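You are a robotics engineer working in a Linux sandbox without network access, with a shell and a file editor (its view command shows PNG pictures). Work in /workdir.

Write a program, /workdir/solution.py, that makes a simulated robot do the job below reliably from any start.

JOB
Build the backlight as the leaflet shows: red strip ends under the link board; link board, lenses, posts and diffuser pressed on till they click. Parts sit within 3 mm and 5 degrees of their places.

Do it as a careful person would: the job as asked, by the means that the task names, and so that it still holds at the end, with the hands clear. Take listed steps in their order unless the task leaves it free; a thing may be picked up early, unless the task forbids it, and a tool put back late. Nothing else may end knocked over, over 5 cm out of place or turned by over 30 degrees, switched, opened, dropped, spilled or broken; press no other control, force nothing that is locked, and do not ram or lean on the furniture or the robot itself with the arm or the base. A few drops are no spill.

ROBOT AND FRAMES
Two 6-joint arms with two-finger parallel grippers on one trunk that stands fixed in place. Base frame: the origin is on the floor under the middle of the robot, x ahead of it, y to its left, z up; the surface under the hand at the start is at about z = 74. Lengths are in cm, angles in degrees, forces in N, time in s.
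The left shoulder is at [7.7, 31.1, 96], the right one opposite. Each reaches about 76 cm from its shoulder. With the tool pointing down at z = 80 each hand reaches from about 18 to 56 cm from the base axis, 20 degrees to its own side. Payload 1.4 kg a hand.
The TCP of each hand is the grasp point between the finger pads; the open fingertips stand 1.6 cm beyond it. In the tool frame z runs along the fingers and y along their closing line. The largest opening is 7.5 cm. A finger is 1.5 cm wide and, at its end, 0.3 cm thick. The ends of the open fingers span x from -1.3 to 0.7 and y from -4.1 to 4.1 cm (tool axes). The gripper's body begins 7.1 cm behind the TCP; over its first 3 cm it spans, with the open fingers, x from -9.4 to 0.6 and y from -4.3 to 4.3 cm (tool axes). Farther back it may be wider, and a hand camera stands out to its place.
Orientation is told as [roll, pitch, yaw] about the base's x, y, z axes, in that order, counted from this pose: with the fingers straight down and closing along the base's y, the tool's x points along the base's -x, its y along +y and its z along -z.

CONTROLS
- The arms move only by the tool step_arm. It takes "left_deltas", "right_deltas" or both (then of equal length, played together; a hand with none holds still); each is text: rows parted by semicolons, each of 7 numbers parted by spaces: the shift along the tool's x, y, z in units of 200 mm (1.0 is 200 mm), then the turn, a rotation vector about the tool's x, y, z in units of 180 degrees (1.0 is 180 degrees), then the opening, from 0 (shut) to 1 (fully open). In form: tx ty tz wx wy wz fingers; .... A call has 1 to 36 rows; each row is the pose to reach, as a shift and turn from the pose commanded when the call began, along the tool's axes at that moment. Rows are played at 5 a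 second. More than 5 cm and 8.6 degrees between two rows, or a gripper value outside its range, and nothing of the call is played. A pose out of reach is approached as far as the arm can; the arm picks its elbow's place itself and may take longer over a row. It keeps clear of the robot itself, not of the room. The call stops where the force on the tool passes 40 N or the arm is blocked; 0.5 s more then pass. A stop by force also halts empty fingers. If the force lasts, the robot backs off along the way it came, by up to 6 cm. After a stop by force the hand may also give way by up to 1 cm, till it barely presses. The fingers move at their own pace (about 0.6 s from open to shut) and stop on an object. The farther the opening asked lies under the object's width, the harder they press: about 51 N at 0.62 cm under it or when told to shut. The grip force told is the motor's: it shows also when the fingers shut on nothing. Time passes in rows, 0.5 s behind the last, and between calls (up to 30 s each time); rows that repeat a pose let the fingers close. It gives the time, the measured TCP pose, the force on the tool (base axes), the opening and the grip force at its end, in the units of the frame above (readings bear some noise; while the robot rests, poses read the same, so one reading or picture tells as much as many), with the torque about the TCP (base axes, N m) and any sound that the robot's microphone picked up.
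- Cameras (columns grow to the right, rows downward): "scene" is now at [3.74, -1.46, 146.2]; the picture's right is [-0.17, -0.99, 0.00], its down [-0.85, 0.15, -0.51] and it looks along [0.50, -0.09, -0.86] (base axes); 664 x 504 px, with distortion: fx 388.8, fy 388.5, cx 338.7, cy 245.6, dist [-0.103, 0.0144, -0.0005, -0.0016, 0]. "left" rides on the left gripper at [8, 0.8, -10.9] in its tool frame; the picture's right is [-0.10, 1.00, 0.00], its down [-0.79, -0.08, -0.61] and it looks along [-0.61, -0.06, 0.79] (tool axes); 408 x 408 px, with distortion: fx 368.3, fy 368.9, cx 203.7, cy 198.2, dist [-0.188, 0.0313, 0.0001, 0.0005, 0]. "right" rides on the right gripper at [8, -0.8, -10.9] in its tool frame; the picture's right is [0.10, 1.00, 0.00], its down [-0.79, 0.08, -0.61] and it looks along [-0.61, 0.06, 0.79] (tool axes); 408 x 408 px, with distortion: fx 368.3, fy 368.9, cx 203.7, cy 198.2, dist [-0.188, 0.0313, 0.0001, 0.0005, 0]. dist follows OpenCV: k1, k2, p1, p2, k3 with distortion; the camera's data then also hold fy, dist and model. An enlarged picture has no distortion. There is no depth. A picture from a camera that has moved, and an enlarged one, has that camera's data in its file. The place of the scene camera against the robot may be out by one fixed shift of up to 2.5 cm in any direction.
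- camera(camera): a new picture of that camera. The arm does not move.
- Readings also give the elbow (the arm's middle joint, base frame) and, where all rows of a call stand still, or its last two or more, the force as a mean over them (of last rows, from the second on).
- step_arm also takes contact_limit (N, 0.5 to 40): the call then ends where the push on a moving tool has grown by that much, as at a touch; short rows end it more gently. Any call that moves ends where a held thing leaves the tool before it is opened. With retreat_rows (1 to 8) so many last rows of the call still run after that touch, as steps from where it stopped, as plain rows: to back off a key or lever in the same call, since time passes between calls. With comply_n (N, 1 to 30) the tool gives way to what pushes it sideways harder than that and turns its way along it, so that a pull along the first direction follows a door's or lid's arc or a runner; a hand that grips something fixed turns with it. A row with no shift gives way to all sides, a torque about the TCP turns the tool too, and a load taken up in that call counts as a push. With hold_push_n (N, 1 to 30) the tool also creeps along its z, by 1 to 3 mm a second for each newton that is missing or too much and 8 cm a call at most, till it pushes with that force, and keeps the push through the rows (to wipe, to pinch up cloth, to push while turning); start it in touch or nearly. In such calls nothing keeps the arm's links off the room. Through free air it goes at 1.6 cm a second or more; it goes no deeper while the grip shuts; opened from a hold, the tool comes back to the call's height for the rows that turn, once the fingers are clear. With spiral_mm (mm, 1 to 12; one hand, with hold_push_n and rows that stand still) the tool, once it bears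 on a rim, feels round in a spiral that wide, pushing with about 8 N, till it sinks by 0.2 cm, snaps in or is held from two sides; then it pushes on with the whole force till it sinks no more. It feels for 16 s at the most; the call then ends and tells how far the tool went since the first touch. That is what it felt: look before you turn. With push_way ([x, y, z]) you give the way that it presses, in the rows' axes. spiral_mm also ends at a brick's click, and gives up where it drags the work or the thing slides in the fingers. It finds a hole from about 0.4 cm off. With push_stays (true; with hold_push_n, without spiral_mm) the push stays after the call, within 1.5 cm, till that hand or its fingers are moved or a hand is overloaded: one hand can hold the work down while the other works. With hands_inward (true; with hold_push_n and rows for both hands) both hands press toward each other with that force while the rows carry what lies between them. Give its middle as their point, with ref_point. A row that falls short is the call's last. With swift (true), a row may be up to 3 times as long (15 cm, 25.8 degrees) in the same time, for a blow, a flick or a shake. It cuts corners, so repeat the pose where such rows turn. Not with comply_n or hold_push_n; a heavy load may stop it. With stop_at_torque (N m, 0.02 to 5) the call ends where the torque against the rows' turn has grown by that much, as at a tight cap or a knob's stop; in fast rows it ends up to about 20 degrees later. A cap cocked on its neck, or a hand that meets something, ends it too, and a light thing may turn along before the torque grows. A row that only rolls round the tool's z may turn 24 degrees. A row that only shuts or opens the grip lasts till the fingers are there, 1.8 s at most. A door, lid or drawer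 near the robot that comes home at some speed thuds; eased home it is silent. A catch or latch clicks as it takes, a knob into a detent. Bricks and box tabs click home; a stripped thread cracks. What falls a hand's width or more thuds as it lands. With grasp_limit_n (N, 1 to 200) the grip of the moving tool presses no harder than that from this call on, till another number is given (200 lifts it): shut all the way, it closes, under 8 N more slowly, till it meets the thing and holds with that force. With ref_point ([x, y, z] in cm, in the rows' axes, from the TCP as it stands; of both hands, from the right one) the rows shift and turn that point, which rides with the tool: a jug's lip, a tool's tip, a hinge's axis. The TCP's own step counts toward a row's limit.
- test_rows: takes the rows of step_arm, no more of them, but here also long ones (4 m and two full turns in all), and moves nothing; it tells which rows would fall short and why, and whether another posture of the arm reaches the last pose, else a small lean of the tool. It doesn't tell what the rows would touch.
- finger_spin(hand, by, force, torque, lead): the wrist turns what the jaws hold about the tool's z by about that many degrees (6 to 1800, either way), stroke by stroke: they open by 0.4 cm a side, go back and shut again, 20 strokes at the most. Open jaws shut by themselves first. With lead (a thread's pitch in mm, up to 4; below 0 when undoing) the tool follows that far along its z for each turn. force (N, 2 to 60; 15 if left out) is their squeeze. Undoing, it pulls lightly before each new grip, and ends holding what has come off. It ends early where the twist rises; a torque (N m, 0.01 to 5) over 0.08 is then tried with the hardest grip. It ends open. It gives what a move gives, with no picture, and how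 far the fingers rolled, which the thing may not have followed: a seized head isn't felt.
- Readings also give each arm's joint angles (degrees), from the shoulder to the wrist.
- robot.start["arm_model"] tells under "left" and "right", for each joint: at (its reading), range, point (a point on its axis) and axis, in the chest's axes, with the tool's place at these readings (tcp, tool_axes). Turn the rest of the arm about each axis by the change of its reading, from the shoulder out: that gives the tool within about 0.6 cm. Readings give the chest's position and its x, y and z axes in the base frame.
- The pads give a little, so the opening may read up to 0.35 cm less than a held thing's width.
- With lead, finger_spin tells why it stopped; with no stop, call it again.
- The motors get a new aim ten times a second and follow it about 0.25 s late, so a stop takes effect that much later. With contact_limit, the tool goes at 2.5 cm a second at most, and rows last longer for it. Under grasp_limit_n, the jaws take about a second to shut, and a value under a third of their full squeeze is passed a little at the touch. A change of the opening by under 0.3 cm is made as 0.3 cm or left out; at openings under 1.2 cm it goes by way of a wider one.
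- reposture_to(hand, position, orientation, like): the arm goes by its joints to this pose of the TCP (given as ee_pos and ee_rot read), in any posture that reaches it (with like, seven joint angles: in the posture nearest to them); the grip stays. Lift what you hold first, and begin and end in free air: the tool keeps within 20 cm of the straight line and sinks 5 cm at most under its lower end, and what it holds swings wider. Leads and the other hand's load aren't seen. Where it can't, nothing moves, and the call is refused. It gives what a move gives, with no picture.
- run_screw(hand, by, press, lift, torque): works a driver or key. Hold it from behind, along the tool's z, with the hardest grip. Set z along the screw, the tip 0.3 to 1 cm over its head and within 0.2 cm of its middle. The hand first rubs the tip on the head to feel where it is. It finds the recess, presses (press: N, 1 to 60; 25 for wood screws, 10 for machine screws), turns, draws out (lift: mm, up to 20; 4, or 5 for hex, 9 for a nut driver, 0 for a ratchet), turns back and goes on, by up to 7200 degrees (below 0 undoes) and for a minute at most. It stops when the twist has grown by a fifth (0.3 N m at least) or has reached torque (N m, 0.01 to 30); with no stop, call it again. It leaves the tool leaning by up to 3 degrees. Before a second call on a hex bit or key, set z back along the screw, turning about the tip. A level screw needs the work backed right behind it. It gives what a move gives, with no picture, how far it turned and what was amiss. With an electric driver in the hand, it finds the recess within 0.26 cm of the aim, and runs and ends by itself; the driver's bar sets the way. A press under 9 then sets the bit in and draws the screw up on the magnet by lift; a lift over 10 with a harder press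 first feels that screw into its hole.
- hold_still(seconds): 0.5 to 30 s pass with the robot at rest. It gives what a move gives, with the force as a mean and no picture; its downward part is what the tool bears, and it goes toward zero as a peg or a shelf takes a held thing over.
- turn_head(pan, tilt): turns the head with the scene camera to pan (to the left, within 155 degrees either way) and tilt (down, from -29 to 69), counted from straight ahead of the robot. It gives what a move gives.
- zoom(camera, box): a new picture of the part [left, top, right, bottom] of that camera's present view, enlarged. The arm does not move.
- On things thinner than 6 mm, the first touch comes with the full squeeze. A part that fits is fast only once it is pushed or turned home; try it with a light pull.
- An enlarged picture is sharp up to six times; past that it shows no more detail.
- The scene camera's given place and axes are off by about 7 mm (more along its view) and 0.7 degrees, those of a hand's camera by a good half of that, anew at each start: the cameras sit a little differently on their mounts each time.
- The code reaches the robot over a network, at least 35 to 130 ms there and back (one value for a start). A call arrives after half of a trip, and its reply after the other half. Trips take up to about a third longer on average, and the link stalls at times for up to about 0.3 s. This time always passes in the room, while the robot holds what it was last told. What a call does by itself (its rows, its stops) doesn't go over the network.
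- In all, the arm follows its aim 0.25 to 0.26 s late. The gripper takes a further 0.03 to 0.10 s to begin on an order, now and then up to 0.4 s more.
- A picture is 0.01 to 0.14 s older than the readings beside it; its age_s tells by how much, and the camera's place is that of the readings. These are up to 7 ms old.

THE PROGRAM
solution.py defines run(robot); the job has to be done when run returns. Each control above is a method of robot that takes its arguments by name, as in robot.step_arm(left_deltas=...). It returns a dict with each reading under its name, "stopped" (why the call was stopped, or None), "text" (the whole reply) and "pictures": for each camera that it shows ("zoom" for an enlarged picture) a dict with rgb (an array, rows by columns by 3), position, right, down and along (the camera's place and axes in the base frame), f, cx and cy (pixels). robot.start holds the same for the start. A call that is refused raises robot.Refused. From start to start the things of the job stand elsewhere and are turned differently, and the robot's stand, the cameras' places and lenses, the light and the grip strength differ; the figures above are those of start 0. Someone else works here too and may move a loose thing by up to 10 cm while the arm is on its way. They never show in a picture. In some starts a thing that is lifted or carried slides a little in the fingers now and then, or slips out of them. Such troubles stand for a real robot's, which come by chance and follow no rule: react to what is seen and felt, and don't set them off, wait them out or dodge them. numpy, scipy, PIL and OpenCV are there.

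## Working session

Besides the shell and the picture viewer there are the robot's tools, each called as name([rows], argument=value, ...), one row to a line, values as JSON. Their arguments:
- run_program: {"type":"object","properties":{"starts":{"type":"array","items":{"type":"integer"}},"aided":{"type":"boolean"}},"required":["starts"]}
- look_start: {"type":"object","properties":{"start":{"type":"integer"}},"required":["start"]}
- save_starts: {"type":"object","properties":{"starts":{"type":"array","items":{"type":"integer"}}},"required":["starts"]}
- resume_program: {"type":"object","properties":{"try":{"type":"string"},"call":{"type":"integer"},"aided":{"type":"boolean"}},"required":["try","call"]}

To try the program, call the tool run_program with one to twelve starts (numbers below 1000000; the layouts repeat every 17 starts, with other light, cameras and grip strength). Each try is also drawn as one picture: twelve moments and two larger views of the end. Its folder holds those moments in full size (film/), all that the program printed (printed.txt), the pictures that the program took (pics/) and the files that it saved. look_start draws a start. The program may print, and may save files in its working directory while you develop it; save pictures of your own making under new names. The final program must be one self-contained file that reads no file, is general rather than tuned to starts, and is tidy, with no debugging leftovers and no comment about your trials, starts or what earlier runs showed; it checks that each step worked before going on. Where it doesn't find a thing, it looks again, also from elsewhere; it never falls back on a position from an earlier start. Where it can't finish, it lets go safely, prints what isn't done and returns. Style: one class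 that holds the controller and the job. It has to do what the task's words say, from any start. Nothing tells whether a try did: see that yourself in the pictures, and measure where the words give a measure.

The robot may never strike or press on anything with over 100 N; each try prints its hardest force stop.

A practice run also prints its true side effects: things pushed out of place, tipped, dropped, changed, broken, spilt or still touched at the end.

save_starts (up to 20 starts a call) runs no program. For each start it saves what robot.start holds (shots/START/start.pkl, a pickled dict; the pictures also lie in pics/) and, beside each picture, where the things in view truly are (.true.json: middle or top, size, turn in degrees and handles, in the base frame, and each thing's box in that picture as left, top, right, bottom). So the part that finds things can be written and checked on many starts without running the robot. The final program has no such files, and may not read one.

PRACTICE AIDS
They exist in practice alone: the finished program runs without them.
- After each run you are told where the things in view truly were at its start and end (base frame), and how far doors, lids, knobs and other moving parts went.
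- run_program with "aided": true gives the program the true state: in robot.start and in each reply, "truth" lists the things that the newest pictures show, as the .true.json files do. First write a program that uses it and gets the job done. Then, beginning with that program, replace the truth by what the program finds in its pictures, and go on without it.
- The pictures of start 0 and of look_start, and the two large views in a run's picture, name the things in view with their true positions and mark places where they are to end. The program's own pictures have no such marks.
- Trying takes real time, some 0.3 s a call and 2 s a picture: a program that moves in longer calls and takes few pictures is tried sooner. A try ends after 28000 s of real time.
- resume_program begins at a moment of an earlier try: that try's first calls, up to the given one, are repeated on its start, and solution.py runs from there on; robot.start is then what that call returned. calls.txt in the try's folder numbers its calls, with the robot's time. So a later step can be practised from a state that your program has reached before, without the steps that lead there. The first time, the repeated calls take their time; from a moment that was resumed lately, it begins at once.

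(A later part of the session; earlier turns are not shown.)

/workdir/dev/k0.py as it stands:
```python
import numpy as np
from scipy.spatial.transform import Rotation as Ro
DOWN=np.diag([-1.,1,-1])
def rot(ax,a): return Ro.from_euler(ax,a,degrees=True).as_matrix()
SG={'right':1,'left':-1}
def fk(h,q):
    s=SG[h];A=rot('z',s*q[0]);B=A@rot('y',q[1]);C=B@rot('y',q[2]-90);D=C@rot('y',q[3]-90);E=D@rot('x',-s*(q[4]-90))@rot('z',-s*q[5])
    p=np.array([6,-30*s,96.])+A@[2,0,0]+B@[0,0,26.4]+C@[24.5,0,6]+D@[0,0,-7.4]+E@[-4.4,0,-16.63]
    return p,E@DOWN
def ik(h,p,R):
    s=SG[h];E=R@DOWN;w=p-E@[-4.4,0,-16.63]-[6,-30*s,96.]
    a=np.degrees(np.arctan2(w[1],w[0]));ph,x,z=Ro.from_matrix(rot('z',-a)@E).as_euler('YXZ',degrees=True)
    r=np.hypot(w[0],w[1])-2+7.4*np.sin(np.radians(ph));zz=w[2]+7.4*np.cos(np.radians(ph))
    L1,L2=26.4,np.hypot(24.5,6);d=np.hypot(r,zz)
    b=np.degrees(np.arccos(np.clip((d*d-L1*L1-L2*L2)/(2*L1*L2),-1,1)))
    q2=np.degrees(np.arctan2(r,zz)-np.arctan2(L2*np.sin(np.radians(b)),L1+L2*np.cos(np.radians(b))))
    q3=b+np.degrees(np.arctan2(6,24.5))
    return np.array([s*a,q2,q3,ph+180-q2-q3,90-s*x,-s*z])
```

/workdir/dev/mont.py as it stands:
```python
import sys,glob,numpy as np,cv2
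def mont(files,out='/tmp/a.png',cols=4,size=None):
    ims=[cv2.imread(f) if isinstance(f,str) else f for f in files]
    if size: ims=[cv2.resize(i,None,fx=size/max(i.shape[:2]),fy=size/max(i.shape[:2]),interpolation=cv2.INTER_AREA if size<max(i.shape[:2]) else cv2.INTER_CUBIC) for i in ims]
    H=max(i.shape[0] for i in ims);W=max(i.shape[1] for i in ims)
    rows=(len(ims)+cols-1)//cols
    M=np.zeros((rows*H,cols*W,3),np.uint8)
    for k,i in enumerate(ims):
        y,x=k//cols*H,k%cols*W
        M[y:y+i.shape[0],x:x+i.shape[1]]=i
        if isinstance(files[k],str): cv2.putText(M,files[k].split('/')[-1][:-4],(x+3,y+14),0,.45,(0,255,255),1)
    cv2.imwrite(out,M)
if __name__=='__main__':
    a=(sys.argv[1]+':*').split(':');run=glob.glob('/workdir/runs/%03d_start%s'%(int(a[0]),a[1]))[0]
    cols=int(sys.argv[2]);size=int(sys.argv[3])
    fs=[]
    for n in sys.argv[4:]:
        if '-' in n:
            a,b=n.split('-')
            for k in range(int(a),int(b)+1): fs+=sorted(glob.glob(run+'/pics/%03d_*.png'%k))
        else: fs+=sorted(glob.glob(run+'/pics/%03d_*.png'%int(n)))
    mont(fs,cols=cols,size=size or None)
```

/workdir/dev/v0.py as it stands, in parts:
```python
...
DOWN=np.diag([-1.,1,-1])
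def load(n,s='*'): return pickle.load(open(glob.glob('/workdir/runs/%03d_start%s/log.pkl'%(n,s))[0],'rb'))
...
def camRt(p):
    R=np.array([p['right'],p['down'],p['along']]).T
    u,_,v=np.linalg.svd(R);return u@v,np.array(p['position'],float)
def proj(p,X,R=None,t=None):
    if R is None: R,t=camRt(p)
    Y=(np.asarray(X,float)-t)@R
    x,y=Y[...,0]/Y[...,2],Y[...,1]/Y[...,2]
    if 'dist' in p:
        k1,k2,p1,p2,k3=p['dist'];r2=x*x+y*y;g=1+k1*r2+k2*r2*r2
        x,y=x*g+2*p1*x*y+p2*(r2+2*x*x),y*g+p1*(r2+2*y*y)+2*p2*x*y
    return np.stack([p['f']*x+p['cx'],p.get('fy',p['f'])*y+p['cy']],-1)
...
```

```bash
cd /workdir; cat dev/a5.py; cat dev/e4.py; ls shots/0 shots/0/pics; cat shots/0/pics/000_scene.true.json | head -c 3000
```

```text
from v0 import *
from k0 import *
import itertools
np.set_printoptions(precision=2)
M=np.array([[-8.4,-4.34,1.],[-8.4,4.34,1],[7.6,-4.34,1],[7.6,4.34,1],[-10.77,-1.76,1.8],[-10.77,1.76,1.8],[-4.79,0,.35],[2.22,0,.35],[9.24,0,.35]])+[0,0,0];kind=np.array([0]*6+[1]*3)
def blobs(rgb):
    f=cv2.GaussianBlur(rgb.astype(np.float32),(0,0),.7);out=[]
    yel=(f[...,0]-f[...,2])/(f.sum(2)/3+20)
    n,lab,st,ce=cv2.connectedComponentsWithStats((yel>0.3).astype(np.uint8))
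    for i in range(1,n):
        if 8<st[i,4]<300 and max(st[i,2:4])<2.2*min(st[i,2:4]): out.append((*ce[i],0))
    g=f.mean(2);bg=cv2.morphologyEx(g,cv2.MORPH_CLOSE,np.ones((17,17),np.uint8))
    n,lab,st,ce=cv2.connectedComponentsWithStats((g<0.55*bg).astype(np.uint8))
    for i in range(1,n):
        if 8<st[i,4]<300 and max(st[i,2:4])<2.2*min(st[i,2:4]) and st[i,4]>.55*st[i,2]*st[i,3] and yel[lab==i].mean()<.12: out.append((*ce[i],1))
    return np.array(out).reshape(-1,3)
def match(p,c0,yaw):
    W=M@rot('z',yaw).T+c0;B=blobs(p['rgb']);U=proj(p,W);best=None
    Uc=U@[1,1j];Bc=B[:,:2]@[1,1j]
    cand=[(i,j) for i in range(9) for j in range(len(B)) if kind[i]==B[j,2] and abs(Uc[i]-Bc[j])<90]
    for (i,j),(k,l) in itertools.combinations(cand,2):
        if i==k or j==l: continue
        a=(Bc[l]-Bc[j])/(Uc[k]-Uc[i])
        if abs(a-1)>.2: continue
        D=abs(((Uc-Uc[i])*a+Bc[j])[:,None]-Bc)+1e3*(kind[:,None]!=B[None,:,2]);m=D.min(1)<7;sc=m.sum()-D.min(1)[m].sum()/20
        if best is None or sc>best[0]: best=(sc,np.where(m)[0],B[D.argmin(1)[m],:2])
    return best
DATA=[]
for s in [1,7,8,12,16]:
    st,log=load(8,s);last=st;V=[]
    for name,k,r in log:
        if 'left_ee_pos' in r: last=r
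        if name=='camera' and k['camera']!='scene':
            h=k['camera'];p=r['pictures'][h];T=r['truth'];T=T['things'] if isinstance(T,dict) else T
            pan=[t for t in T if t['name']=='backlight pan']
            if not pan: continue
            c0=np.array([*pan[0]['centre'][:2],74]);b=match(p,c0,pan[0]['yaw'])
            if b and len(b[1])>=5:
                q=ik(h,np.array(last[h+'_ee_pos']),Ro.from_euler('xyz',last[h+'_ee_rot'],degrees=True).as_matrix()@DOWN)
                V.append((h,{a:v for a,v in p.items() if a!='rgb'},q,c0,pan[0]['yaw'],b[1],b[2]))
    DATA.append(V)
    for h,p,q,c0,yaw,idx,uv in V:
        W=M[idx]@rot('z',yaw).T+c0;R0,t0=camRt(p)
        cam=lambda y:(Ro.from_rotvec(y[3:]).as_matrix()@R0,t0+y[:3])
        z=least_squares(lambda y:(proj(p,W,*cam(y))-uv).ravel(),np.zeros(6));R,t=cam(z.x);tcp=fk(h,q)[0]
        print(s,h[0],len(idx),'%.2f'%abs(z.fun).max(),R@R0.T@(tcp-t0)+t-tcp,np.degrees(z.x[3:]),q.round())
pickle.dump((M,DATA),open('/tmp/a5.pkl','wb'))
def run(robot):
    d=Dev(robot)
    park={'left':([24,44,100],ori(30)),'right':([22,-48,100],ori(-40))}
    for h in park: d.go(h,*park[h])
    d.call('turn_head',pan=0,tilt=58)
    r=d.call('camera',camera='scene');P=r['pictures']['scene']
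    T=[t for t in r['truth']['things']] if isinstance(r['truth'],dict) else r['truth']
    for b in [[90,110,311,278],[270,110,491,278],[70,240,291,408],[250,240,471,408],[400,130,664,330]]:
        d.call('zoom',camera='scene',box=b)
    pan=[t for t in T if t['name']=='backlight pan'][0];c=np.array(pan['centre']);c[2]=75
    v=c-P['position'];u=P['f']*(v@P['right'])/(v@P['along'])+P['cx'];w=P['f']*(v@P['down'])/(v@P['along'])+P['cy'];d.call('zoom',camera='scene',box=[int(u-105),int(w-80),int(u+105),int(w+80)])
    for h,L in [('right',[(0,0,-80,26),(0,0,0,28),(-15,15,0,26),(20,-15,0,28),(0,0,45,22),(0,0,90,26),(25,0,0,28)]),('left',[(25,0,0,32),(35,15,0,32),(30,0,50,30),(30,0,-50,30),(20,-15,0,38),(45,0,0,40)])]:
        for a in L:
            p,R,ok=aim(h,c,*a)
            if ok:
                d.go(h,p,R,hold=1);d.call('camera',camera=h)
        if h=='right':
            for op in [.5,.25,1]:
                d.open[h]=op;d.goq(h,d.c(h),hold=2);d.call('camera',camera=h)
            d.go(h,*park[h])
    h='left'
    for name in ['light strip','link board','support post','frosted lens']:
        for t in [t for t in T if t['name']==name][:2 if name=='light strip' else 1]:
            for lean in [-15,0,15,30][(0 if t['centre'][0]<30 else 1):]:
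                p,R,ok=aim(h,t['centre'],lean,0,0,21)
                if ok:
                    d.go(h,p+[0,0,2],R,hold=1);d.call('camera',camera=h);break
    d.save()
shots/0:
pics
start.pkl

shots/0/pics:
000_left.json
000_left.png
000_left.true.json
000_right.json
000_right.png
000_right.true.json
000_scene.json
000_scene.png
000_scene.true.json
{"time_s": 0.0, "things": [{"name": "backlight pan", "centre": [42.7, -17.6, 75.6], "size": [27.0, 17.0, 3.2], "yaw": -15.0, "tilt": 0, "foot_top_z": [74.0, 77.2], "box": [323, 190, 413, 304]}, {"name": "light strip", "centre": [32.3, 11.0, 75.6], "size": [23.0, 1.8, 0.7], "yaw": -90.0, "tilt": 0, "foot_top_z": [75.2, 75.9], "box": [174, 289, 296, 317]}, {"name": "light strip", "centre": [37.7, 11.0, 75.6], "size": [23.0, 1.8, 0.7], "yaw": -90.0, "tilt": 0, "foot_top_z": [75.2, 75.9], "box": [175, 265, 292, 291]}, {"name": "link board", "centre": [70.8, 15.1, 74.5], "size": [1.6, 10.2, 1.1], "yaw": 36.0, "tilt": 0, "foot_top_z": [74.0, 75.1], "box": [195, 145, 234, 174]}, {"name": "frosted lens", "centre": [57.1, 23.9, 75.0], "size": [1.8, 1.8, 1.1], "yaw": 65.0, "tilt": 37, "foot_top_z": [73.8, 76.1], "box": [170, 204, 179, 213]}, {"name": "frosted lens", "centre": [37.7, 31.3, 74.5], "size": [1.8, 1.8, 1.1], "yaw": -84.0, "tilt": 0, "foot_top_z": [74.0, 75.1], "box": [128, 289, 140, 299]}, {"name": "frosted lens", "centre": [44.7, 30.5, 74.5], "size": [1.8, 1.8, 1.1], "yaw": -111.0, "tilt": 0, "foot_top_z": [74.0, 75.1], "box": [136, 258, 146, 267]}, {"name": "frosted lens", "centre": [33.2, -3.1, 74.5], "size": [1.8, 1.8, 1.1], "yaw": 101.0, "tilt": 0, "foot_top_z": [74.0, 75.1], "box": [304, 285, 313, 296]}, {"name": "frosted lens", "centre": [50.4, 14.7, 75.1], "size": [1.8, 1.8, 1.1], "yaw": -47.0, "tilt": 0, "foot_top_z":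 [74.6, 75.7], "box": [211, 223, 220, 232]}, {"name": "frosted lens", "centre": [65.1, 3.8, 74.5], "size": [1.8, 1.8, 1.1], "yaw": -104.0, "tilt": 0, "foot_top_z": [74.0, 75.1], "box": [259, 168, 266, 175]}, {"name": "frosted lens", "centre": [43.8, 14.0, 74.5], "size": [1.8, 1.8, 1.1], "yaw": 173.0, "tilt": 0, "foot_top_z": [74.0, 75.1], "box": [215, 250, 225, 260]}, {"name": "frosted lens", "centre": [61.7, -8.0, 74.5], "size": [1.8, 1.8, 1.1], "yaw": 40.0, "tilt": 0, "foot_top_z": [74.0, 75.1]}, {"name": "support post", "centre": [36.4, 27.5, 74.6], "size": [1.3, 1.3, 2.7], "yaw": -21.0, "tilt": 90, "foot_top_z": [74.0, 75.3], "box": [148, 289, 158, 303]}, {"name": "support post", "centre": [50.2, 27.4, 74.6], "size": [1.3, 1.3, 2.7], "yaw": -57.0, "tilt": 90, "foot_top_z": [74.0, 75.3], "box": [151, 232, 164, 242]}, {"name": "support post", "centre": [43.4, 8.8, 74.6], "size": [1.3, 1.3, 2.7], "yaw": 104.0, "tilt": 90, "foot_top_z": [74.0, 75.3], "box": [238, 250, 251, 258]}, {"name": "framed diffuser", "centre": [43.4, -49.9, 75.0], "size": [27.8, 17.8, 2.0], "yaw": -121.0, "tilt": 0, "foot_top_z": [74.0, 76.0], "box": [441, 167, 545, 259]}]}
```

View /workdir/start0/pics/000_scene.png

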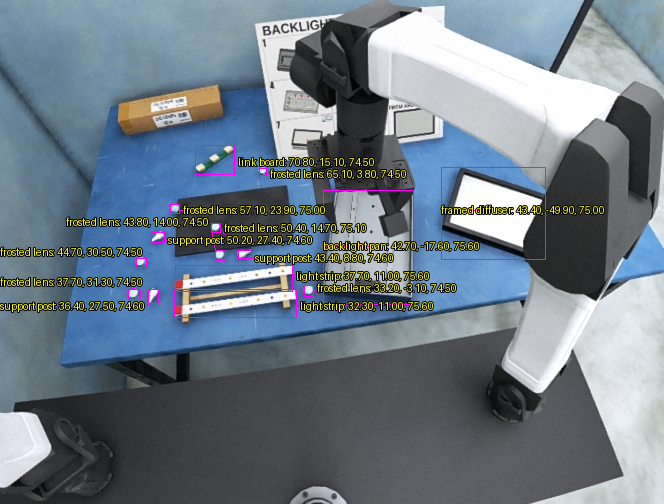

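```bash
cd /workdir; ls runs/008_start1/pics | grep png | tr '\n' ' '; python3 dev/mont.py 8:1 4 408 7-30; python3 - <<'E'
import cv2
a=cv2.imread('/tmp/a.png');print(a.shape)
E
```

```text
000_left.png 000_right.png 000_scene.png 005_scene.png 006_zoom.png 007_zoom.png 008_zoom.png 009_zoom.png 010_zoom.png 011_zoom.png 013_right.png 016_right.png 018_right.png 020_right.png 023_right.png 025_right.png 027_right.png 030_right.png 032_right.png 036_left.png 038_left.png 040_left.png 043_left.png 045_left.png 047_left.png 050_left.png 052_left.png 054_left.png 057_left.png (1632, 1632, 3)
```

View /tmp/a.png

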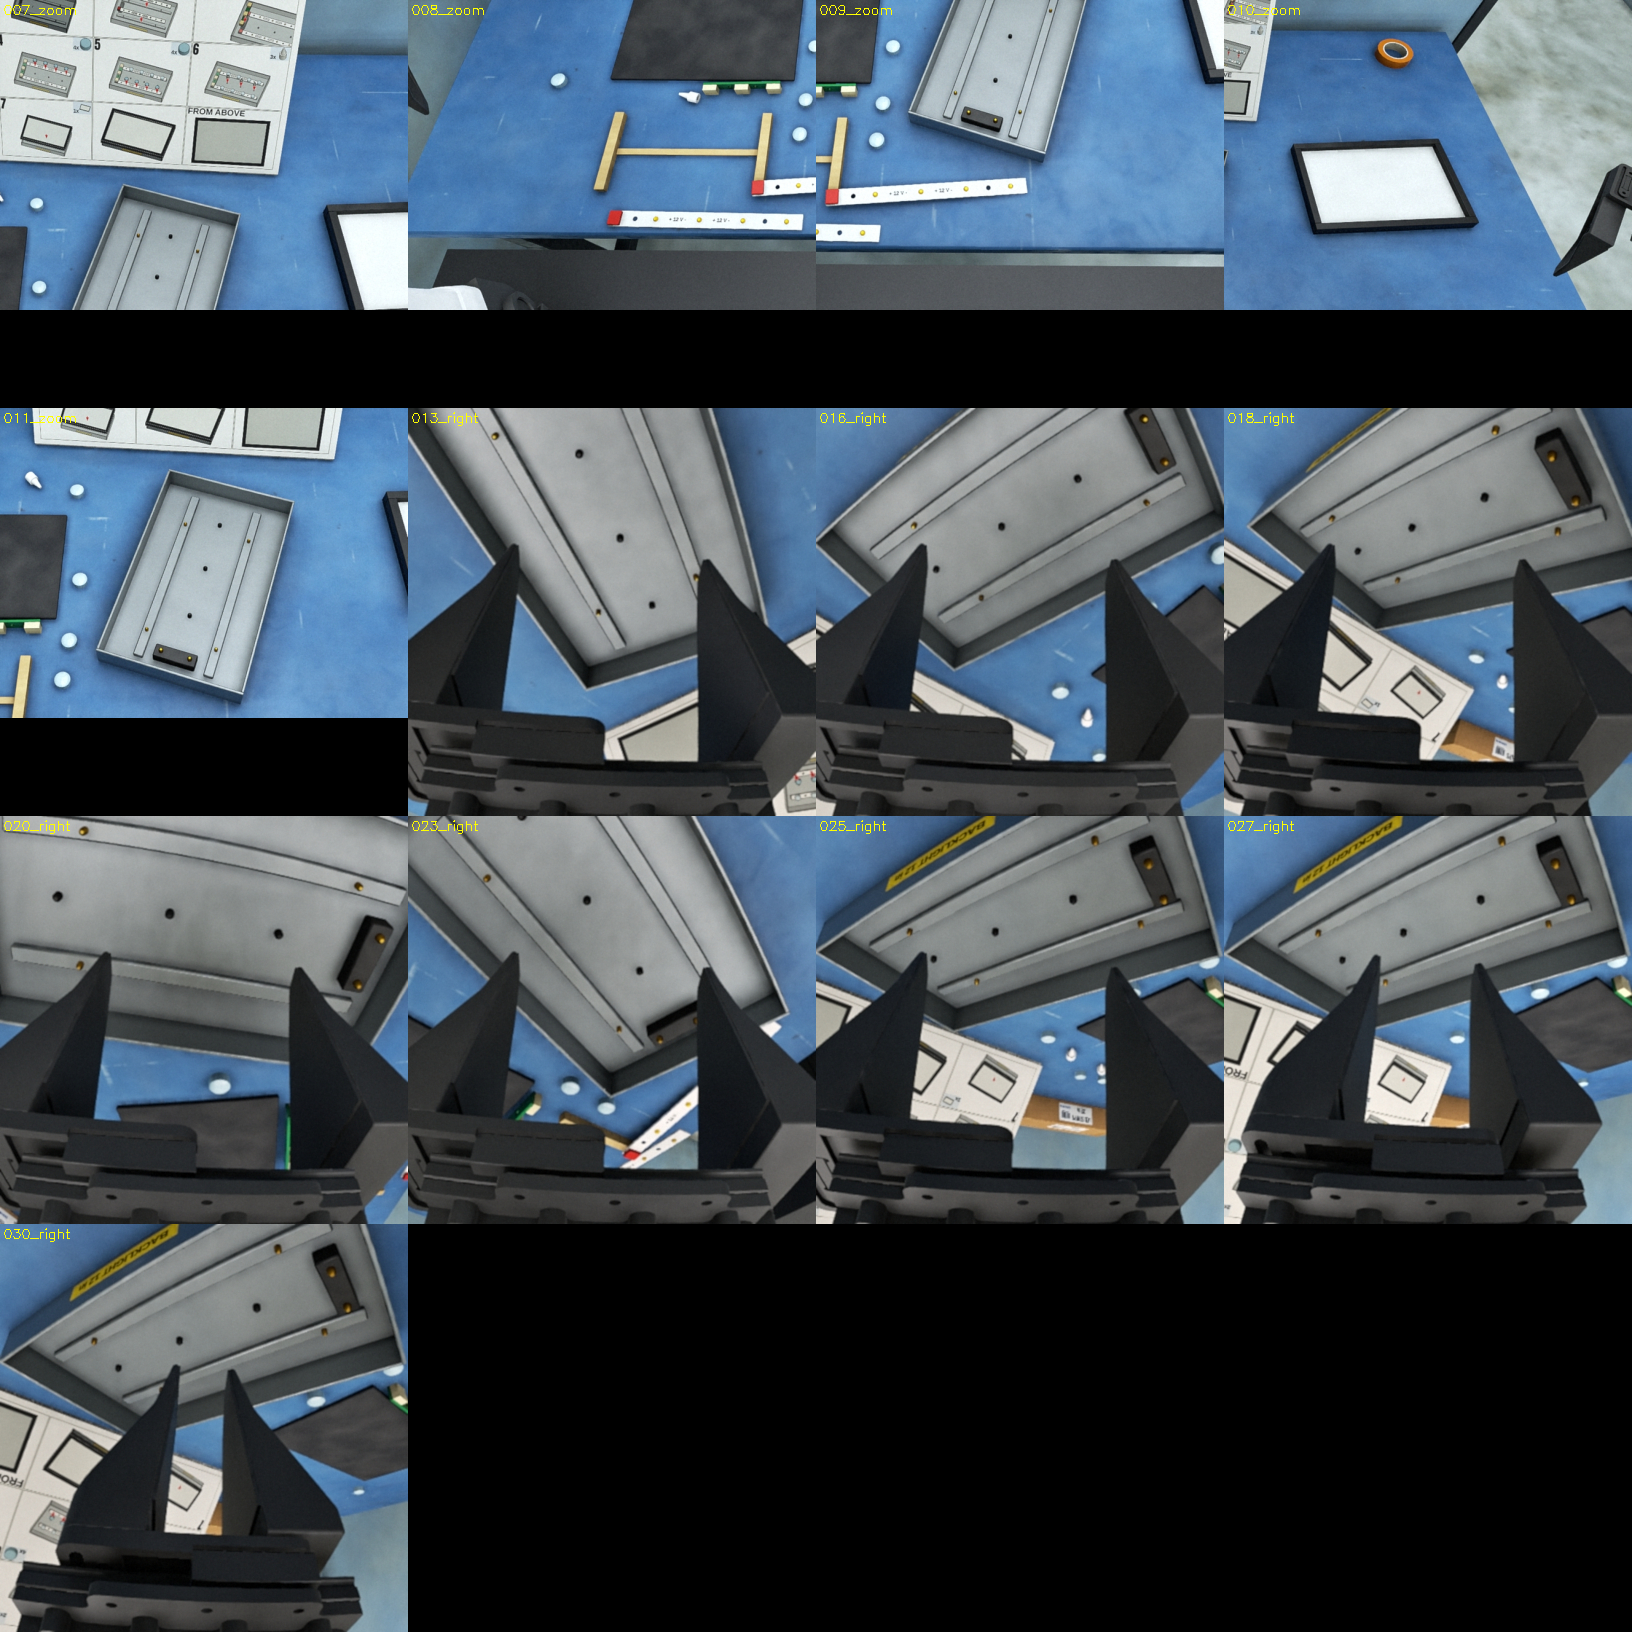

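```bash
cd /workdir; python3 - <<'E'
import sys;sys.path.insert(0,'dev')
from mont import *
fs=[]
for s in [1,7,12]:
    f=sorted(glob.glob('runs/008_start%d/pics/*_left.png'%s));fs+=f[-4:]
mont(fs,cols=4,size=408)
E
```

```text
(no output)
```

View /tmp/a.png

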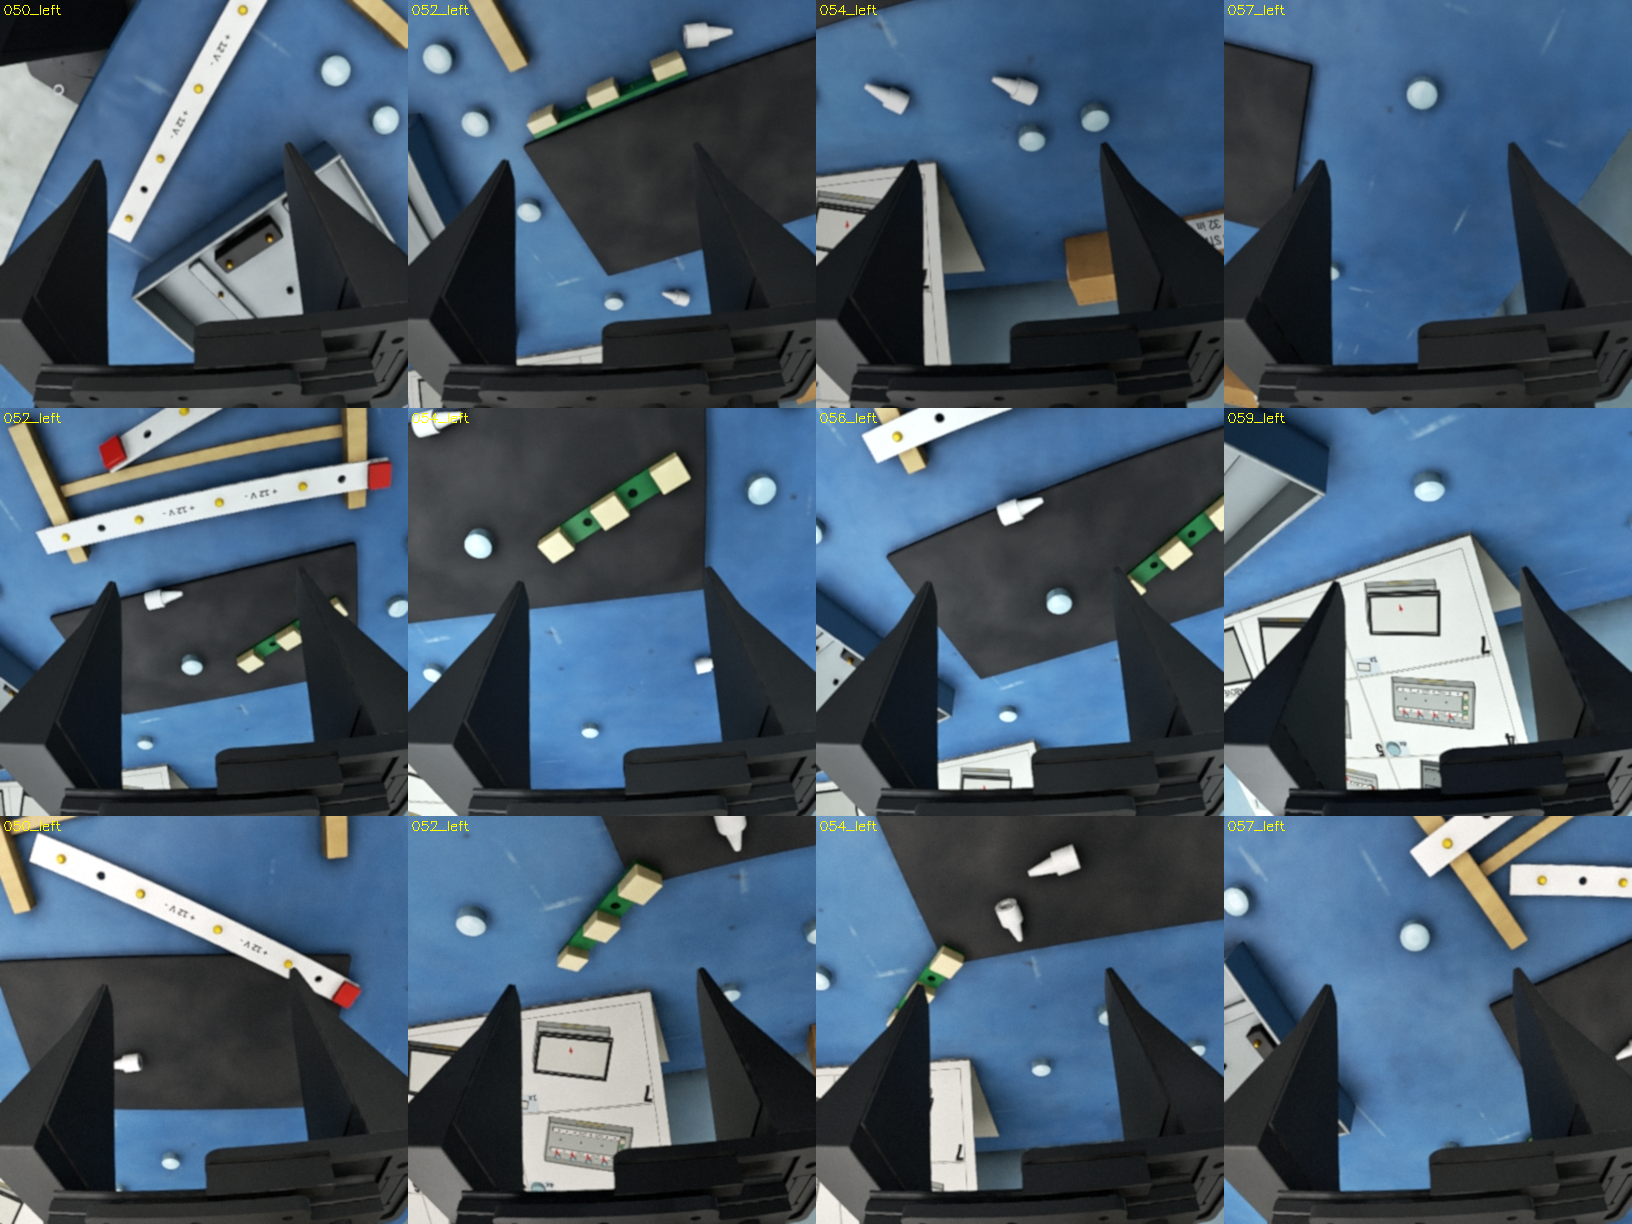

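```bash
cd /workdir/dev; cat > a6.py <<'E'
from v0 import *
from k0 import *
import sys
np.set_printoptions(precision=2)
M,DATA=pickle.load(open('/tmp/a5.pkl','rb'))
def frames(h,q):
    s=SG[h];A=rot('z',s*q[0]);B=A@rot('y',q[1]);C=B@rot('y',q[2]-90);D=C@rot('y',q[3]-90);E0=D@rot('x',-s*(q[4]-90));E=E0@rot('z',-s*q[5])
    o1=np.array([6,-30*s,96.]);o2=o1+A@[2,0,0];o3=o2+B@[0,0,26.4];o4=o3+C@[24.5,0,6];o5=o4+D@[0,0,-7.4];p=o5+E@[-4.4,0,-16.63]
    return np.array([o1,o2,o3,o4,o5,o5]),np.array([[0,0,s],A[:,1],A[:,1],A[:,1],-s*D[:,0],-s*E[:,2]]),p,E@DOWN
def grav(h,q):
    O,A,p,R=frames(h,q)
    com=[(O[1]+O[2])/2,(O[2]+O[3])/2,(O[3]+O[4])/2,p-R[:,2]*11];m=[1.5,1.,.4,.8];first=[1,2,3,5]
    return np.array([sum(mm*9.81*(np.cross(c-O[j],[0,0,-1])@A[j])/100 for c,mm,f in zip(com,m,first) if j<=f) for j in range(6)])
V=[]
for si,D in enumerate(DATA):
    for h,p,q,c0,yaw,idx,uv in D:
        P,R=fk(h,q);Rc,tc=camRt(p)
        V.append(dict(s=si,h=h,p=p,q=q,c0=c0,yaw=yaw,idx=idx,uv=uv,mR=R.T@Rc,mt=R.T@(tc-P),g=grav(h,q)))
keys=sorted({(v['s'],v['h']) for v in V});pk=sorted({(v['s'],tuple(v['c0'].round(1))) for v in V})
print(keys,pk)
for k in keys: 
    m=[v for v in V if (v['s'],v['h'])==k];print(k,len(m),np.mean([v['mt'] for v in m],0),np.std([v['mt'] for v in m],0))
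def run(flex,extra):
    n=12+(6 if extra else 0)
    def unpack(x):
        return x[:len(keys)*n].reshape(-1,n),x[len(keys)*n:len(keys)*n+3*len(pk)].reshape(-1,3),x[-33:-6].reshape(9,3),x[-6:]
    def cam(v,a,F):
        P,R=fk(v['h'],v['q']+a[:6]+F*v['g']*flex)
        Rc=R@Ro.from_rotvec(np.radians(a[9:12])).as_matrix()@v['mR'];tc=P+R@(v['mt']+a[6:9])
        if extra:
            B=Ro.from_rotvec(np.radians(a[15:18])).as_matrix();o=np.array([6,-30*SG[v['h']],96.]);Rc=B@Rc;tc=B@(tc-o)+o+a[12:15]
        return Rc,tc
    def res(x,parts=False):
        A,Pn,dM,F=unpack(x);out=[]
        for v in V:
            a=A[keys.index((v['s'],v['h']))];pn=Pn[pk.index((v['s'],tuple(v['c0'].round(1))))]
            W=(M+dM)[v['idx']]@rot('z',v['yaw']+pn[2]).T+v['c0']+[pn[0],pn[1],0]
            out.append((proj(v['p'],W,*cam(v,a,F))-v['uv']).ravel())
        if parts: return out
        sig=np.r_[[2]*6,[.25]*3,[.3]*3,[.3]*3,[.5]*3][:n]
        return np.r_[np.concatenate(out)/1.,(A/sig).ravel(),(Pn/[.04,.04,.3]).ravel(),dM.ravel()/.5,F/3]
    z=least_squares(res,np.zeros(len(keys)*n+3*len(pk)+33),loss='soft_l1',max_nfev=15)
    A,Pn,dM,F=unpack(z.x);r=res(z.x,True)
    print('flex',flex,'extra',extra,'rms',np.sqrt(np.mean(np.concatenate(r)**2)),'F',F);print(A);print(M+dM)
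    print(np.array([np.sqrt(np.mean(a**2)) for a in r]))
run(0,0);run(1,0)
E
time python3 a6.py
```

```text
[(0, 'left'), (0, 'right'), (1, 'left'), (1, 'right'), (2, 'left'), (2, 'right'), (3, 'left'), (3, 'right'), (4, 'left'), (4, 'right')] [(0, (np.float64(45.2), np.float64(-3.9), np.float64(74.0))), (1, (np.float64(46.8), np.float64(-10.6), np.float64(74.0))), (2, (np.float64(46.5), np.float64(-20.1), np.float64(74.0))), (3, (np.float64(39.2), np.float64(-8.5), np.float64(74.0))), (3, (np.float64(41.6), np.float64(-5.5), np.float64(74.0))), (3, (np.float64(45.2), np.float64(-0.9), np.float64(74.0))), (4, (np.float64(30.7), np.float64(-21.2), np.float64(74.0)))]
(0, 'left') 6 [  8.03   0.87 -10.96] [0.05 0.02 0.02]
(0, 'right') 9 [  7.98  -0.75 -10.97] [0.03 0.03 0.02]
(1, 'left') 6 [  8.04   0.81 -10.95] [0.04 0.03 0.01]
(1, 'right') 9 [  8.    -0.77 -10.97] [0.03 0.01 0.01]
(2, 'left') 6 [  7.96   0.76 -10.91] [0.08 0.04 0.01]
(2, 'right') 9 [  7.99  -0.81 -10.97] [0.03 0.04 0.01]
(3, 'left') 6 [  7.95   0.77 -10.89] [0.02 0.04 0.02]
(3, 'right') 8 [  8.    -0.82 -10.96] [0.02 0.02 0.01]
(4, 'left') 3 [  8.     0.69 -10.93] [0.03 0.01 0.01]
(4, 'right') 8 [  8.05  -0.78 -10.98] [0.02 0.03 0.01]
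flex 0 extra 0 rms 1.2881368809106306 F [0. 0. 0. 0. 0. 0.]
[[ 0.01  0.06 -0.06 -0.3  -0.55 -0.05  0.1   0.49 -0.11 -0.18 -0.38 -0.04]
 [-0.6  -0.    0.55  0.03 -0.42 -0.19 -0.3   0.03 -0.27 -0.33 -0.12 -0.16]
 [ 1.16  0.03 -0.77 -0.76  0.11 -0.24  0.56 -0.06 -0.21 -0.29  0.09  0.21]
 [-0.33  0.2   0.8   0.12  1.4  -0.23 -0.45  0.03  0.12  0.17  0.12 -0.16]
 [ 0.58  0.31 -0.71 -1.33 -1.03  0.08  0.27  0.02 -0.08 -0.01 -0.29 -0.04]
 [-0.28  0.07  0.03 -0.57 -0.54  0.3   0.1   0.22 -0.13 -0.26 -0.43  0.17]
 [-0.71  0.12  0.92  1.11  0.04 -0.1  -0.03  0.25  0.36 -0.38  0.38  0.02]
 [-0.3   0.26  0.22  0.25  0.48  0.34 -0.41 -0.09  0.43  0.12 -0.16  0.32]
 [-0.16  0.05  0.29  0.3  -0.51  0.92  0.49 -0.27 -0.56  0.13  0.11 -0.74]
 [-1.39  0.18  0.69  0.82  0.19  0.62 -0.09  0.33  0.19 -0.36  0.16  0.43]]
[[ -8.22  -4.42   1.29]
 [ -8.22   3.93   1.16]
 [  7.21  -4.37   1.12]
 [  7.21   4.     1.02]
 [-10.49  -1.93   2.03]
 [-10.5    1.46   1.98]
 [ -4.75  -0.23   0.52]
 [  2.03  -0.21   0.46]
 [  8.81  -0.18   0.38]]
[0.53 1.76 1.55 0.36 0.7  0.77 0.66 0.45 0.42 0.54 0.51 0.87 0.51 0.56 0.46 1.09 1.92 2.2  1.09 0.58 0.66 0.49 0.56 0.45 0.44 0.54 0.93 0.99 0.92 3.82 0.7  1.55 0.25
 1.03 0.77 1.32 0.64 1.12 1.1  0.39 1.24 0.81 0.73 0.75 3.35 0.62 1.13 0.59 0.52 0.38 0.24 0.24 0.24 1.04 1.54 1.71 0.86 2.59 2.35 0.48 0.8  4.48 1.01 0.4  0.27 0.3
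 0.32 2.51 1.   0.77]
flex 1 extra 0 rms 0.8197495889613263 F [0.   0.03 0.12 0.42 0.8  0.1 ]
[[-0.14 -0.33 -0.15 -1.07 -0.8  -0.49  0.18  0.41  0.12 -0.42 -0.11  0.06]
 [-1.32 -0.72  0.86 -0.73 -1.05 -0.7  -0.25  0.1  -0.1  -0.09  0.14 -0.22]
 [ 1.67  0.12 -1.22 -1.4   0.38 -0.41  0.9  -0.14 -0.27 -0.43 -0.06  0.11]
 [-0.16 -0.9   1.18 -0.    2.07  0.06 -0.3  -0.    0.49 -0.06  0.27  0.08]
 [ 0.37  0.7  -1.72 -1.81 -1.43 -0.38  0.5   0.03 -0.24 -0.14 -0.28  0.1 ]
 [-0.76 -0.17  0.16 -1.49 -0.87  0.27  0.26  0.16 -0.13 -0.28 -0.43 -0.  ]
 [-0.97 -0.52  0.2   1.83 -0.66 -0.34  0.09 -0.03  0.62 -1.07  0.75  0.07]
 [ 0.08  0.28 -0.22  0.18  1.25  1.03 -0.14 -0.07  0.45  0.09 -0.35  0.39]
 [ 0.57  0.17  0.21 -0.63 -0.5   1.92  1.09 -0.42 -0.76 -0.42 -0.11 -0.78]
 [-1.89 -0.99  0.43  1.78 -0.87  1.   -0.13  0.36  0.67 -0.06  0.67  0.18]]
[[ -8.15  -4.5    0.89]
 [ -8.1    3.92   0.78]
 [  7.36  -4.55   0.82]
 [  7.39   3.89   0.73]
 [-10.43  -1.97   1.64]
 [-10.41   1.44   1.6 ]
 [ -4.63  -0.31   0.15]
 [  2.18  -0.32   0.13]
 [  8.99  -0.34   0.09]]
[0.59 1.75 0.5  0.43 0.73 0.58 0.47 0.29 0.28 0.81 0.31 0.8  0.37 0.44 0.46 0.81 1.9  0.49 0.42 0.65 0.65 0.51 0.51 0.4  0.36 0.54 0.55 0.7  0.33 2.44 0.51 1.35 0.43
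 0.52 0.58 1.19 0.61 0.99 0.98 0.43 0.85 0.79 0.74 0.89 1.18 0.41 0.39 0.41 0.39 0.42 0.22 0.26 0.27 1.6  0.59 0.64 0.72 0.64 2.13 0.53 0.7  1.73 0.44 0.47 0.42 0.41
 0.41 0.65 0.45 0.36]
real	0m37.344s
user	0m39.985s
sys	0m0.131s
```

```bash
cd /workdir/dev; cat > a7.py <<'E'
import pickle,json,glob,numpy as np
sizes=set()
for s in range(17):
    T={}
    for f in glob.glob('/workdir/shots/%d/pics/*.true.json'%s):
        for t in json.load(open(f))['things']: T[(t['name'],tuple(t['centre']))]=t
    out=[];cnt={}
    for t in T.values():
        c=t['centre'];sizes.add((t['name'],tuple(t['size'])));cnt[t['name'].split()[-1]]=cnt.get(t['name'].split()[-1],0)+1
        dl=np.hypot(c[0]-6,c[1]-30);dr=np.hypot(c[0]-6,c[1]+30);n=t['name'].split()[-1]
        if n=='pan': out.insert(0,'pan %s y%d dr%.0f dl%.0f'%(c[:2],t['yaw'],dr,dl))
        elif n=='diffuser': out.append('dif %s y%d dr%.0f'%(c[:2],t['yaw'],dr))
        elif min(dl,dr)>60 or c[0]<25 or c[1]>48 or (t['tilt']%90 not in(0,1,89)): out.append('%s %s y%d t%d d%.1f'%(n,c,t['yaw'],t['tilt'],min(dl,dr)))
    print(s,sum(cnt.values()),'; '.join(out))
print(sizes)
st=pickle.load(open('/workdir/shots/0/start.pkl','rb'))
print({k:v for k,v in st['pictures']['left'].items() if k!='rgb'});print(st['left_ee_pos'],st['left_ee_rot'],st.keys())
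E
python3 a7.py
```

```text
0 16 pan [42.7, -17.6] y-15 dr39 dl60; board [70.8, 15.1, 74.5] y36 t0 d66.5; lens [57.1, 23.9, 75.0] y65 t37 d51.5; lens [65.1, 3.8, 74.5] y-104 t0 d64.6; dif [43.4, -49.9] y-121 dr42
1 16 pan [45.2, -3.9] y-17 dr47 dl52; strip [26.1, 5.5, 75.0] y-85 t3 d31.7; strip [21.7, 22.2, 74.4] y-91 t0 d17.5; lens [66.2, 26.7, 74.5] y110 t0 d60.3; dif [50.0, -42.8] y93 dr46
2 16 pan [42.7, -14.2] y-95 dr40 dl57; strip [29.1, 30.5, 75.6] y-81 t6 d23.1; board [70.6, 16.6, 74.5] y96 t0 d66.0; lens [21.1, 15.7, 74.5] y-80 t0 d20.8; lens [67.1, 24.4, 74.5] y-153 t0 d61.4; dif [45.6, -53.3] y152 dr46
3 16 pan [41.6, -15.7] y-122 dr38 dl58; strip [20.8, 13.4, 75.1] y87 t4 d22.2; board [21.3, -13.4, 74.5] y-23 t0 d22.6; dif [39.7, -54.3] y102 dr42
4 16 pan [41.1, -9.6] y92 dr41 dl53; board [60.2, 2.5, 74.5] y88 t0 d60.8; lens [64.6, 9.1, 74.5] y-121 t0 d62.2; dif [50.6, -38.0] y-8 dr45
5 16 pan [38.2, -7.8] y-91 dr39 dl50; strip [19.6, 19.0, 75.6] y-89 t0 d17.5; board [51.0, 17.7, 75.0] y80 t6 d46.7; lens [24.3, -9.3, 74.5] y10 t0 d27.6; dif [37.6, -40.7] y-177 dr33; rest [22.3, 19.1, 74.6] y-89 t0 d19.6
6 16 pan [30.5, -11.7] y83 dr31 dl48; strip [21.4, 28.3, 75.6] y-79 t6 d15.5; dif [48.8, -46.9] y61 dr46; rest [24.7, 18.1, 74.6] y-93 t0 d22.2
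7 16 pan [46.8, -10.6] y-80 dr45 dl58; strip [25.3, 31.0, 74.9] y99 t48 d19.3; lens [71.1, 19.4, 74.5] y-155 t0 d66.0; dif [47.4, -45.3] y85 dr44
8 16 pan [46.5, -20.1] y5 dr42 dl64; strip [29.3, 15.8, 75.4] y-91 t3 d27.3; strip [23.8, 16.3, 74.9] y-94 t43 d22.5; lens [41.3, 19.7, 74.9] y10 t32 d36.8; lens [23.2, -16.4, 74.5] y-60 t0 d21.9; post [57.4, 6.3, 74.7] y45 t86 d56.6; post [68.1, 24.4, 74.6] y-31 t90 d62.4; dif [53.1, -54.3] y-110 dr53
9 16 pan [44.7, -23.7] y-91 dr39 dl66; strip [37.1, 6.6, 75.3] y96 t3 d38.9; lens [53.7, 23.6, 74.9] y-74 t27 d48.1; lens [65.2, 7.2, 74.5] y-83 t0 d63.4; lens [64.6, -13.5, 74.5] y158 t0 d60.9; post [72.5, 17.2, 74.6] y39 t90 d67.7; post [44.4, -2.2, 74.8] y-105 t82 d47.4; dif [53.1, -54.0] y-86 dr53
10 16 pan [41.2, -19.4] y1 dr37 dl61; board [61.2, 14.3, 75.0] y-118 t6 d57.4; lens [63.0, 0.6, 74.5] y4 t0 d64.1; lens [76.3, 15.0, 74.5] y-72 t0 d71.9; post [72.6, 27.0, 74.6] y-130 t90 d66.7; dif [50.5, -52.9] y-22 dr50
11 16 pan [40.4, -13.5] y-86 dr38 dl55; strip [21.3, 9.4, 75.4] y78 t5 d25.7; board [21.9, -21.3, 74.5] y48 t0 d18.1; dif [43.9, -44.9] y-90 dr41
12 16 pan [45.2, -0.9] y-96 dr49 dl50; strip [41.9, 33.5, 74.8] y-115 t4 d36.1; board [61.4, 16.3, 74.9] y43 t4 d57.1; lens [67.4, 30.3, 74.5] y-34 t0 d61.4; lens [42.7, 49.0, 74.5] y154 t0 d41.3; lens [74.1, 23.6, 74.5] y110 t0 d68.4; lens [57.0, 53.6, 74.5] y-9 t0 d56.2; dif [46.0, -37.8] y170 dr41
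13 16 pan [44.7, -22.2] y94 dr39 dl65; lens [67.6, 20.7, 74.5] y26 t0 d62.3; post [64.6, -6.2, 74.6] y160 t90 d63.2; post [67.9, 0.5, 74.6] y-89 t90 d68.6; dif [48.8, -57.2] y1 dr51
14 16 pan [42.2, -15.2] y21 dr39 dl58; strip [30.2, 27.8, 75.1] y-55 t4 d24.3; board [47.3, 10.7, 74.9] y38 t4 d45.6; lens [71.9, 23.2, 74.5] y36 t0 d66.2; dif [46.8, -44.9] y-148 dr43
15 16 pan [42.4, -26.4] y-159 dr37 dl67; board [60.7, 26.1, 74.9] y167 t4 d54.8; post [65.1, 11.0, 74.6] y-52 t90 d62.1; dif [64.7, -57.6] y-47 dr65
16 16 pan [30.7, -21.2] y158 dr26 dl57; strip [23.0, 15.8, 75.6] y-91 t0 d22.2; lens [23.9, 1.7, 74.5] y176 t0 d33.5; dif [31.0, -57.1] y-126 dr37; rest [20.3, 15.8, 74.6] y-91 t0 d20.2
{('support post', (1.3, 1.3, 2.7)), ('strip rest', (20.4, 10.0, 1.2)), ('parts board', (25.0, 15.0, 0.6)), ('link board', (1.6, 10.2, 1.1)), ('backlight pan', (27.0, 17.0, 3.2)), ('frosted lens', (1.8, 1.8, 1.1)), ('framed diffuser', (27.8, 17.8, 2.0)), ('light strip', (23.0, 1.8, 0.7))}
{'position': array([ 18.59,  46.19, 110.94]), 'right': array([0.0927, 0.9956, 0.0148]), 'down': array([ 0.7884, -0.0826,  0.6097]), 'along': array([ 0.6082, -0.0448, -0.7925]), 'f': 368.3, 'cx': 203.7, 'cy': 198.2, 'fy': 368.9, 'dist': array([-1.88e-01,  3.13e-02,  1.00e-04,  5.00e-04,  0.00e+00]), 'model': 'radial', 'age_s': 0.088}
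[26.52, 45.69, 100.0] [0.9, 0.1, 0.4] dict_keys(['stopped', 'text', 'time_s', 'left_ee_pos', 'left_ee_rot', 'left_ft_force', 'left_moment', 'left_width', 'left_gripper_force', 'left_joint angles', 'left_elbow', 'right_ee_pos', 'right_ee_rot', 'right_ft_force', 'right_moment', 'right_width', 'right_gripper_force', 'right_joint angles', 'right_elbow', 'chest position', 'chest axes', 'head pan, tilt', 'pictures', 'arm_model'])
```

```bash
cd /workdir/dev; cat > a8.py <<'E'
from k0 import *
import itertools
LO=np.array([-148,-88,2,-88,2,-118.]);HI=np.array([173,118,175,88,178,118.])
body=np.array(list(itertools.product([-9.4,.6],[-4.6,4.6],[-7.1,-10.1]))+list(itertools.product([6.6,9.4],[-.6,2.2],[-9.4,-12.4])))
h='left'
for j6 in [0,20,30,45,60,75,90,105,116]:
  for sg in [1,-1]:
    best=None
    for lean in np.arange(30,70,1.):
        R=rot('y',-lean)@rot('z',sg*j6)@DOWN;tip=np.array([.4,0,1.5]);zt=74.3 if j6<40 else 75.1
        cl=((body-tip)@R.T)[:,2].min()+zt-74
        if cl<.8: continue
        for r in np.arange(80,60,-.1):
            p=np.array([6+r,30,zt])-R@tip;q=ik(h,p,R)
            if np.linalg.norm(fk(h,q)[0]-p)<.01 and q[2]>18 and np.all(q>LO) and np.all(q<HI):
                if best is None or r>best[0]: best=(round(r,1),lean,round(cl,1),q.round(),round(np.degrees(np.arcsin(R[2,1]))))
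                break
    print(sg*j6,best)
E
python3 a8.py; cd ..; python3 dev/mont.py 6 4 408 1-60; ls runs/006_start0/pics | grep png | tr '\n' ' '
```

```text
0 (np.float64(69.3), np.float64(48.0), np.float64(0.9), array([-0., 88., 20., 24., 90.,  0.]), 0)
0 (np.float64(69.3), np.float64(48.0), np.float64(0.9), array([-0., 88., 20., 24., 90.,  0.]), 0)
20 (np.float64(69.1), np.float64(47.0), np.float64(1.0), array([-2., 88., 20., 25., 89., 19.]), -14)
-20 (np.float64(69.8), np.float64(49.0), np.float64(0.9), array([  2.,  88.,  20.,  22.,  91., -19.]), 15)
30 (np.float64(69.7), np.float64(48.0), np.float64(1.0), array([-2., 89., 18., 24., 88., 28.]), -22)
-30 (np.float64(70.7), np.float64(51.0), np.float64(0.9), array([  2.,  90.,  18.,  20.,  92., -29.]), 23)
45 (np.float64(72.3), np.float64(55.0), np.float64(0.9), array([-3., 91., 20., 14., 87., 43.]), -35)
-45 (np.float64(73.3), np.float64(59.0), np.float64(0.9), array([  3.,  91.,  22.,   8.,  93., -43.]), 37)
60 (np.float64(73.9), np.float64(60.0), np.float64(1.0), array([-4., 93., 22.,  5., 87., 58.]), -49)
-60 (np.float64(75.1), np.float64(66.0), np.float64(0.9), array([  4.,  97.,  19.,  -2.,  94., -58.]), 52)
75 (np.float64(75.0), np.float64(64.0), np.float64(0.8), array([-4., 96., 22., -1., 86., 73.]), -60)
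-75 (np.float64(75.0), np.float64(64.0), np.float64(0.8), array([  4.,  96.,  22.,  -1.,  94., -73.]), 60)
90 (np.float64(75.2), np.float64(63.0), np.float64(0.9), array([-5., 97., 22., -1., 86., 88.]), -63)
-90 (np.float64(75.2), np.float64(63.0), np.float64(0.9), array([  5.,  97.,  22.,  -1.,  94., -88.]), 63)
105 (np.float64(73.9), np.float64(52.0), np.float64(0.9), array([ -5.,  94.,  19.,  15.,  86., 102.]), -50)
-105 (np.float64(73.9), np.float64(52.0), np.float64(0.9), array([   5.,   94.,   19.,   15.,   94., -102.]), 50)
116 (np.float64(73.0), np.float64(46.0), np.float64(1.0), array([ -4.,  92.,  20.,  22.,  87., 113.]), -40)
-116 (np.float64(73.0), np.float64(46.0), np.float64(1.0), array([   4.,   92.,   20.,   22.,   93., -113.]), 40)
000_left.png 000_right.png 000_scene.png 005_left.png 006_zoom.png 007_right.png 008_zoom.png 010_left.png 011_zoom.png 012_right.png 013_zoom.png 015_left.png 016_zoom.png 017_right.png 018_zoom.png 021_left.png 022_zoom.png 024_left.png 
```

```bash
cd /workdir; python3 - <<'E'
import sys;sys.path.insert(0,'dev')
from mont import *
fs=[]
for r in [3,4,5]:
    f=sorted(glob.glob('runs/%03d_start0/pics/*zoom.png'%r));print(r,[x[-12:-9] for x in f]);fs+=f
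mont(fs,cols=8,size=190)
E
```

```text
3 ['004', '005', '006', '007', '008', '009', '010']
4 ['004', '005', '006', '007', '011', '016', '020', '025', '029', '035', '040', '044', '049']
5 ['004']
```

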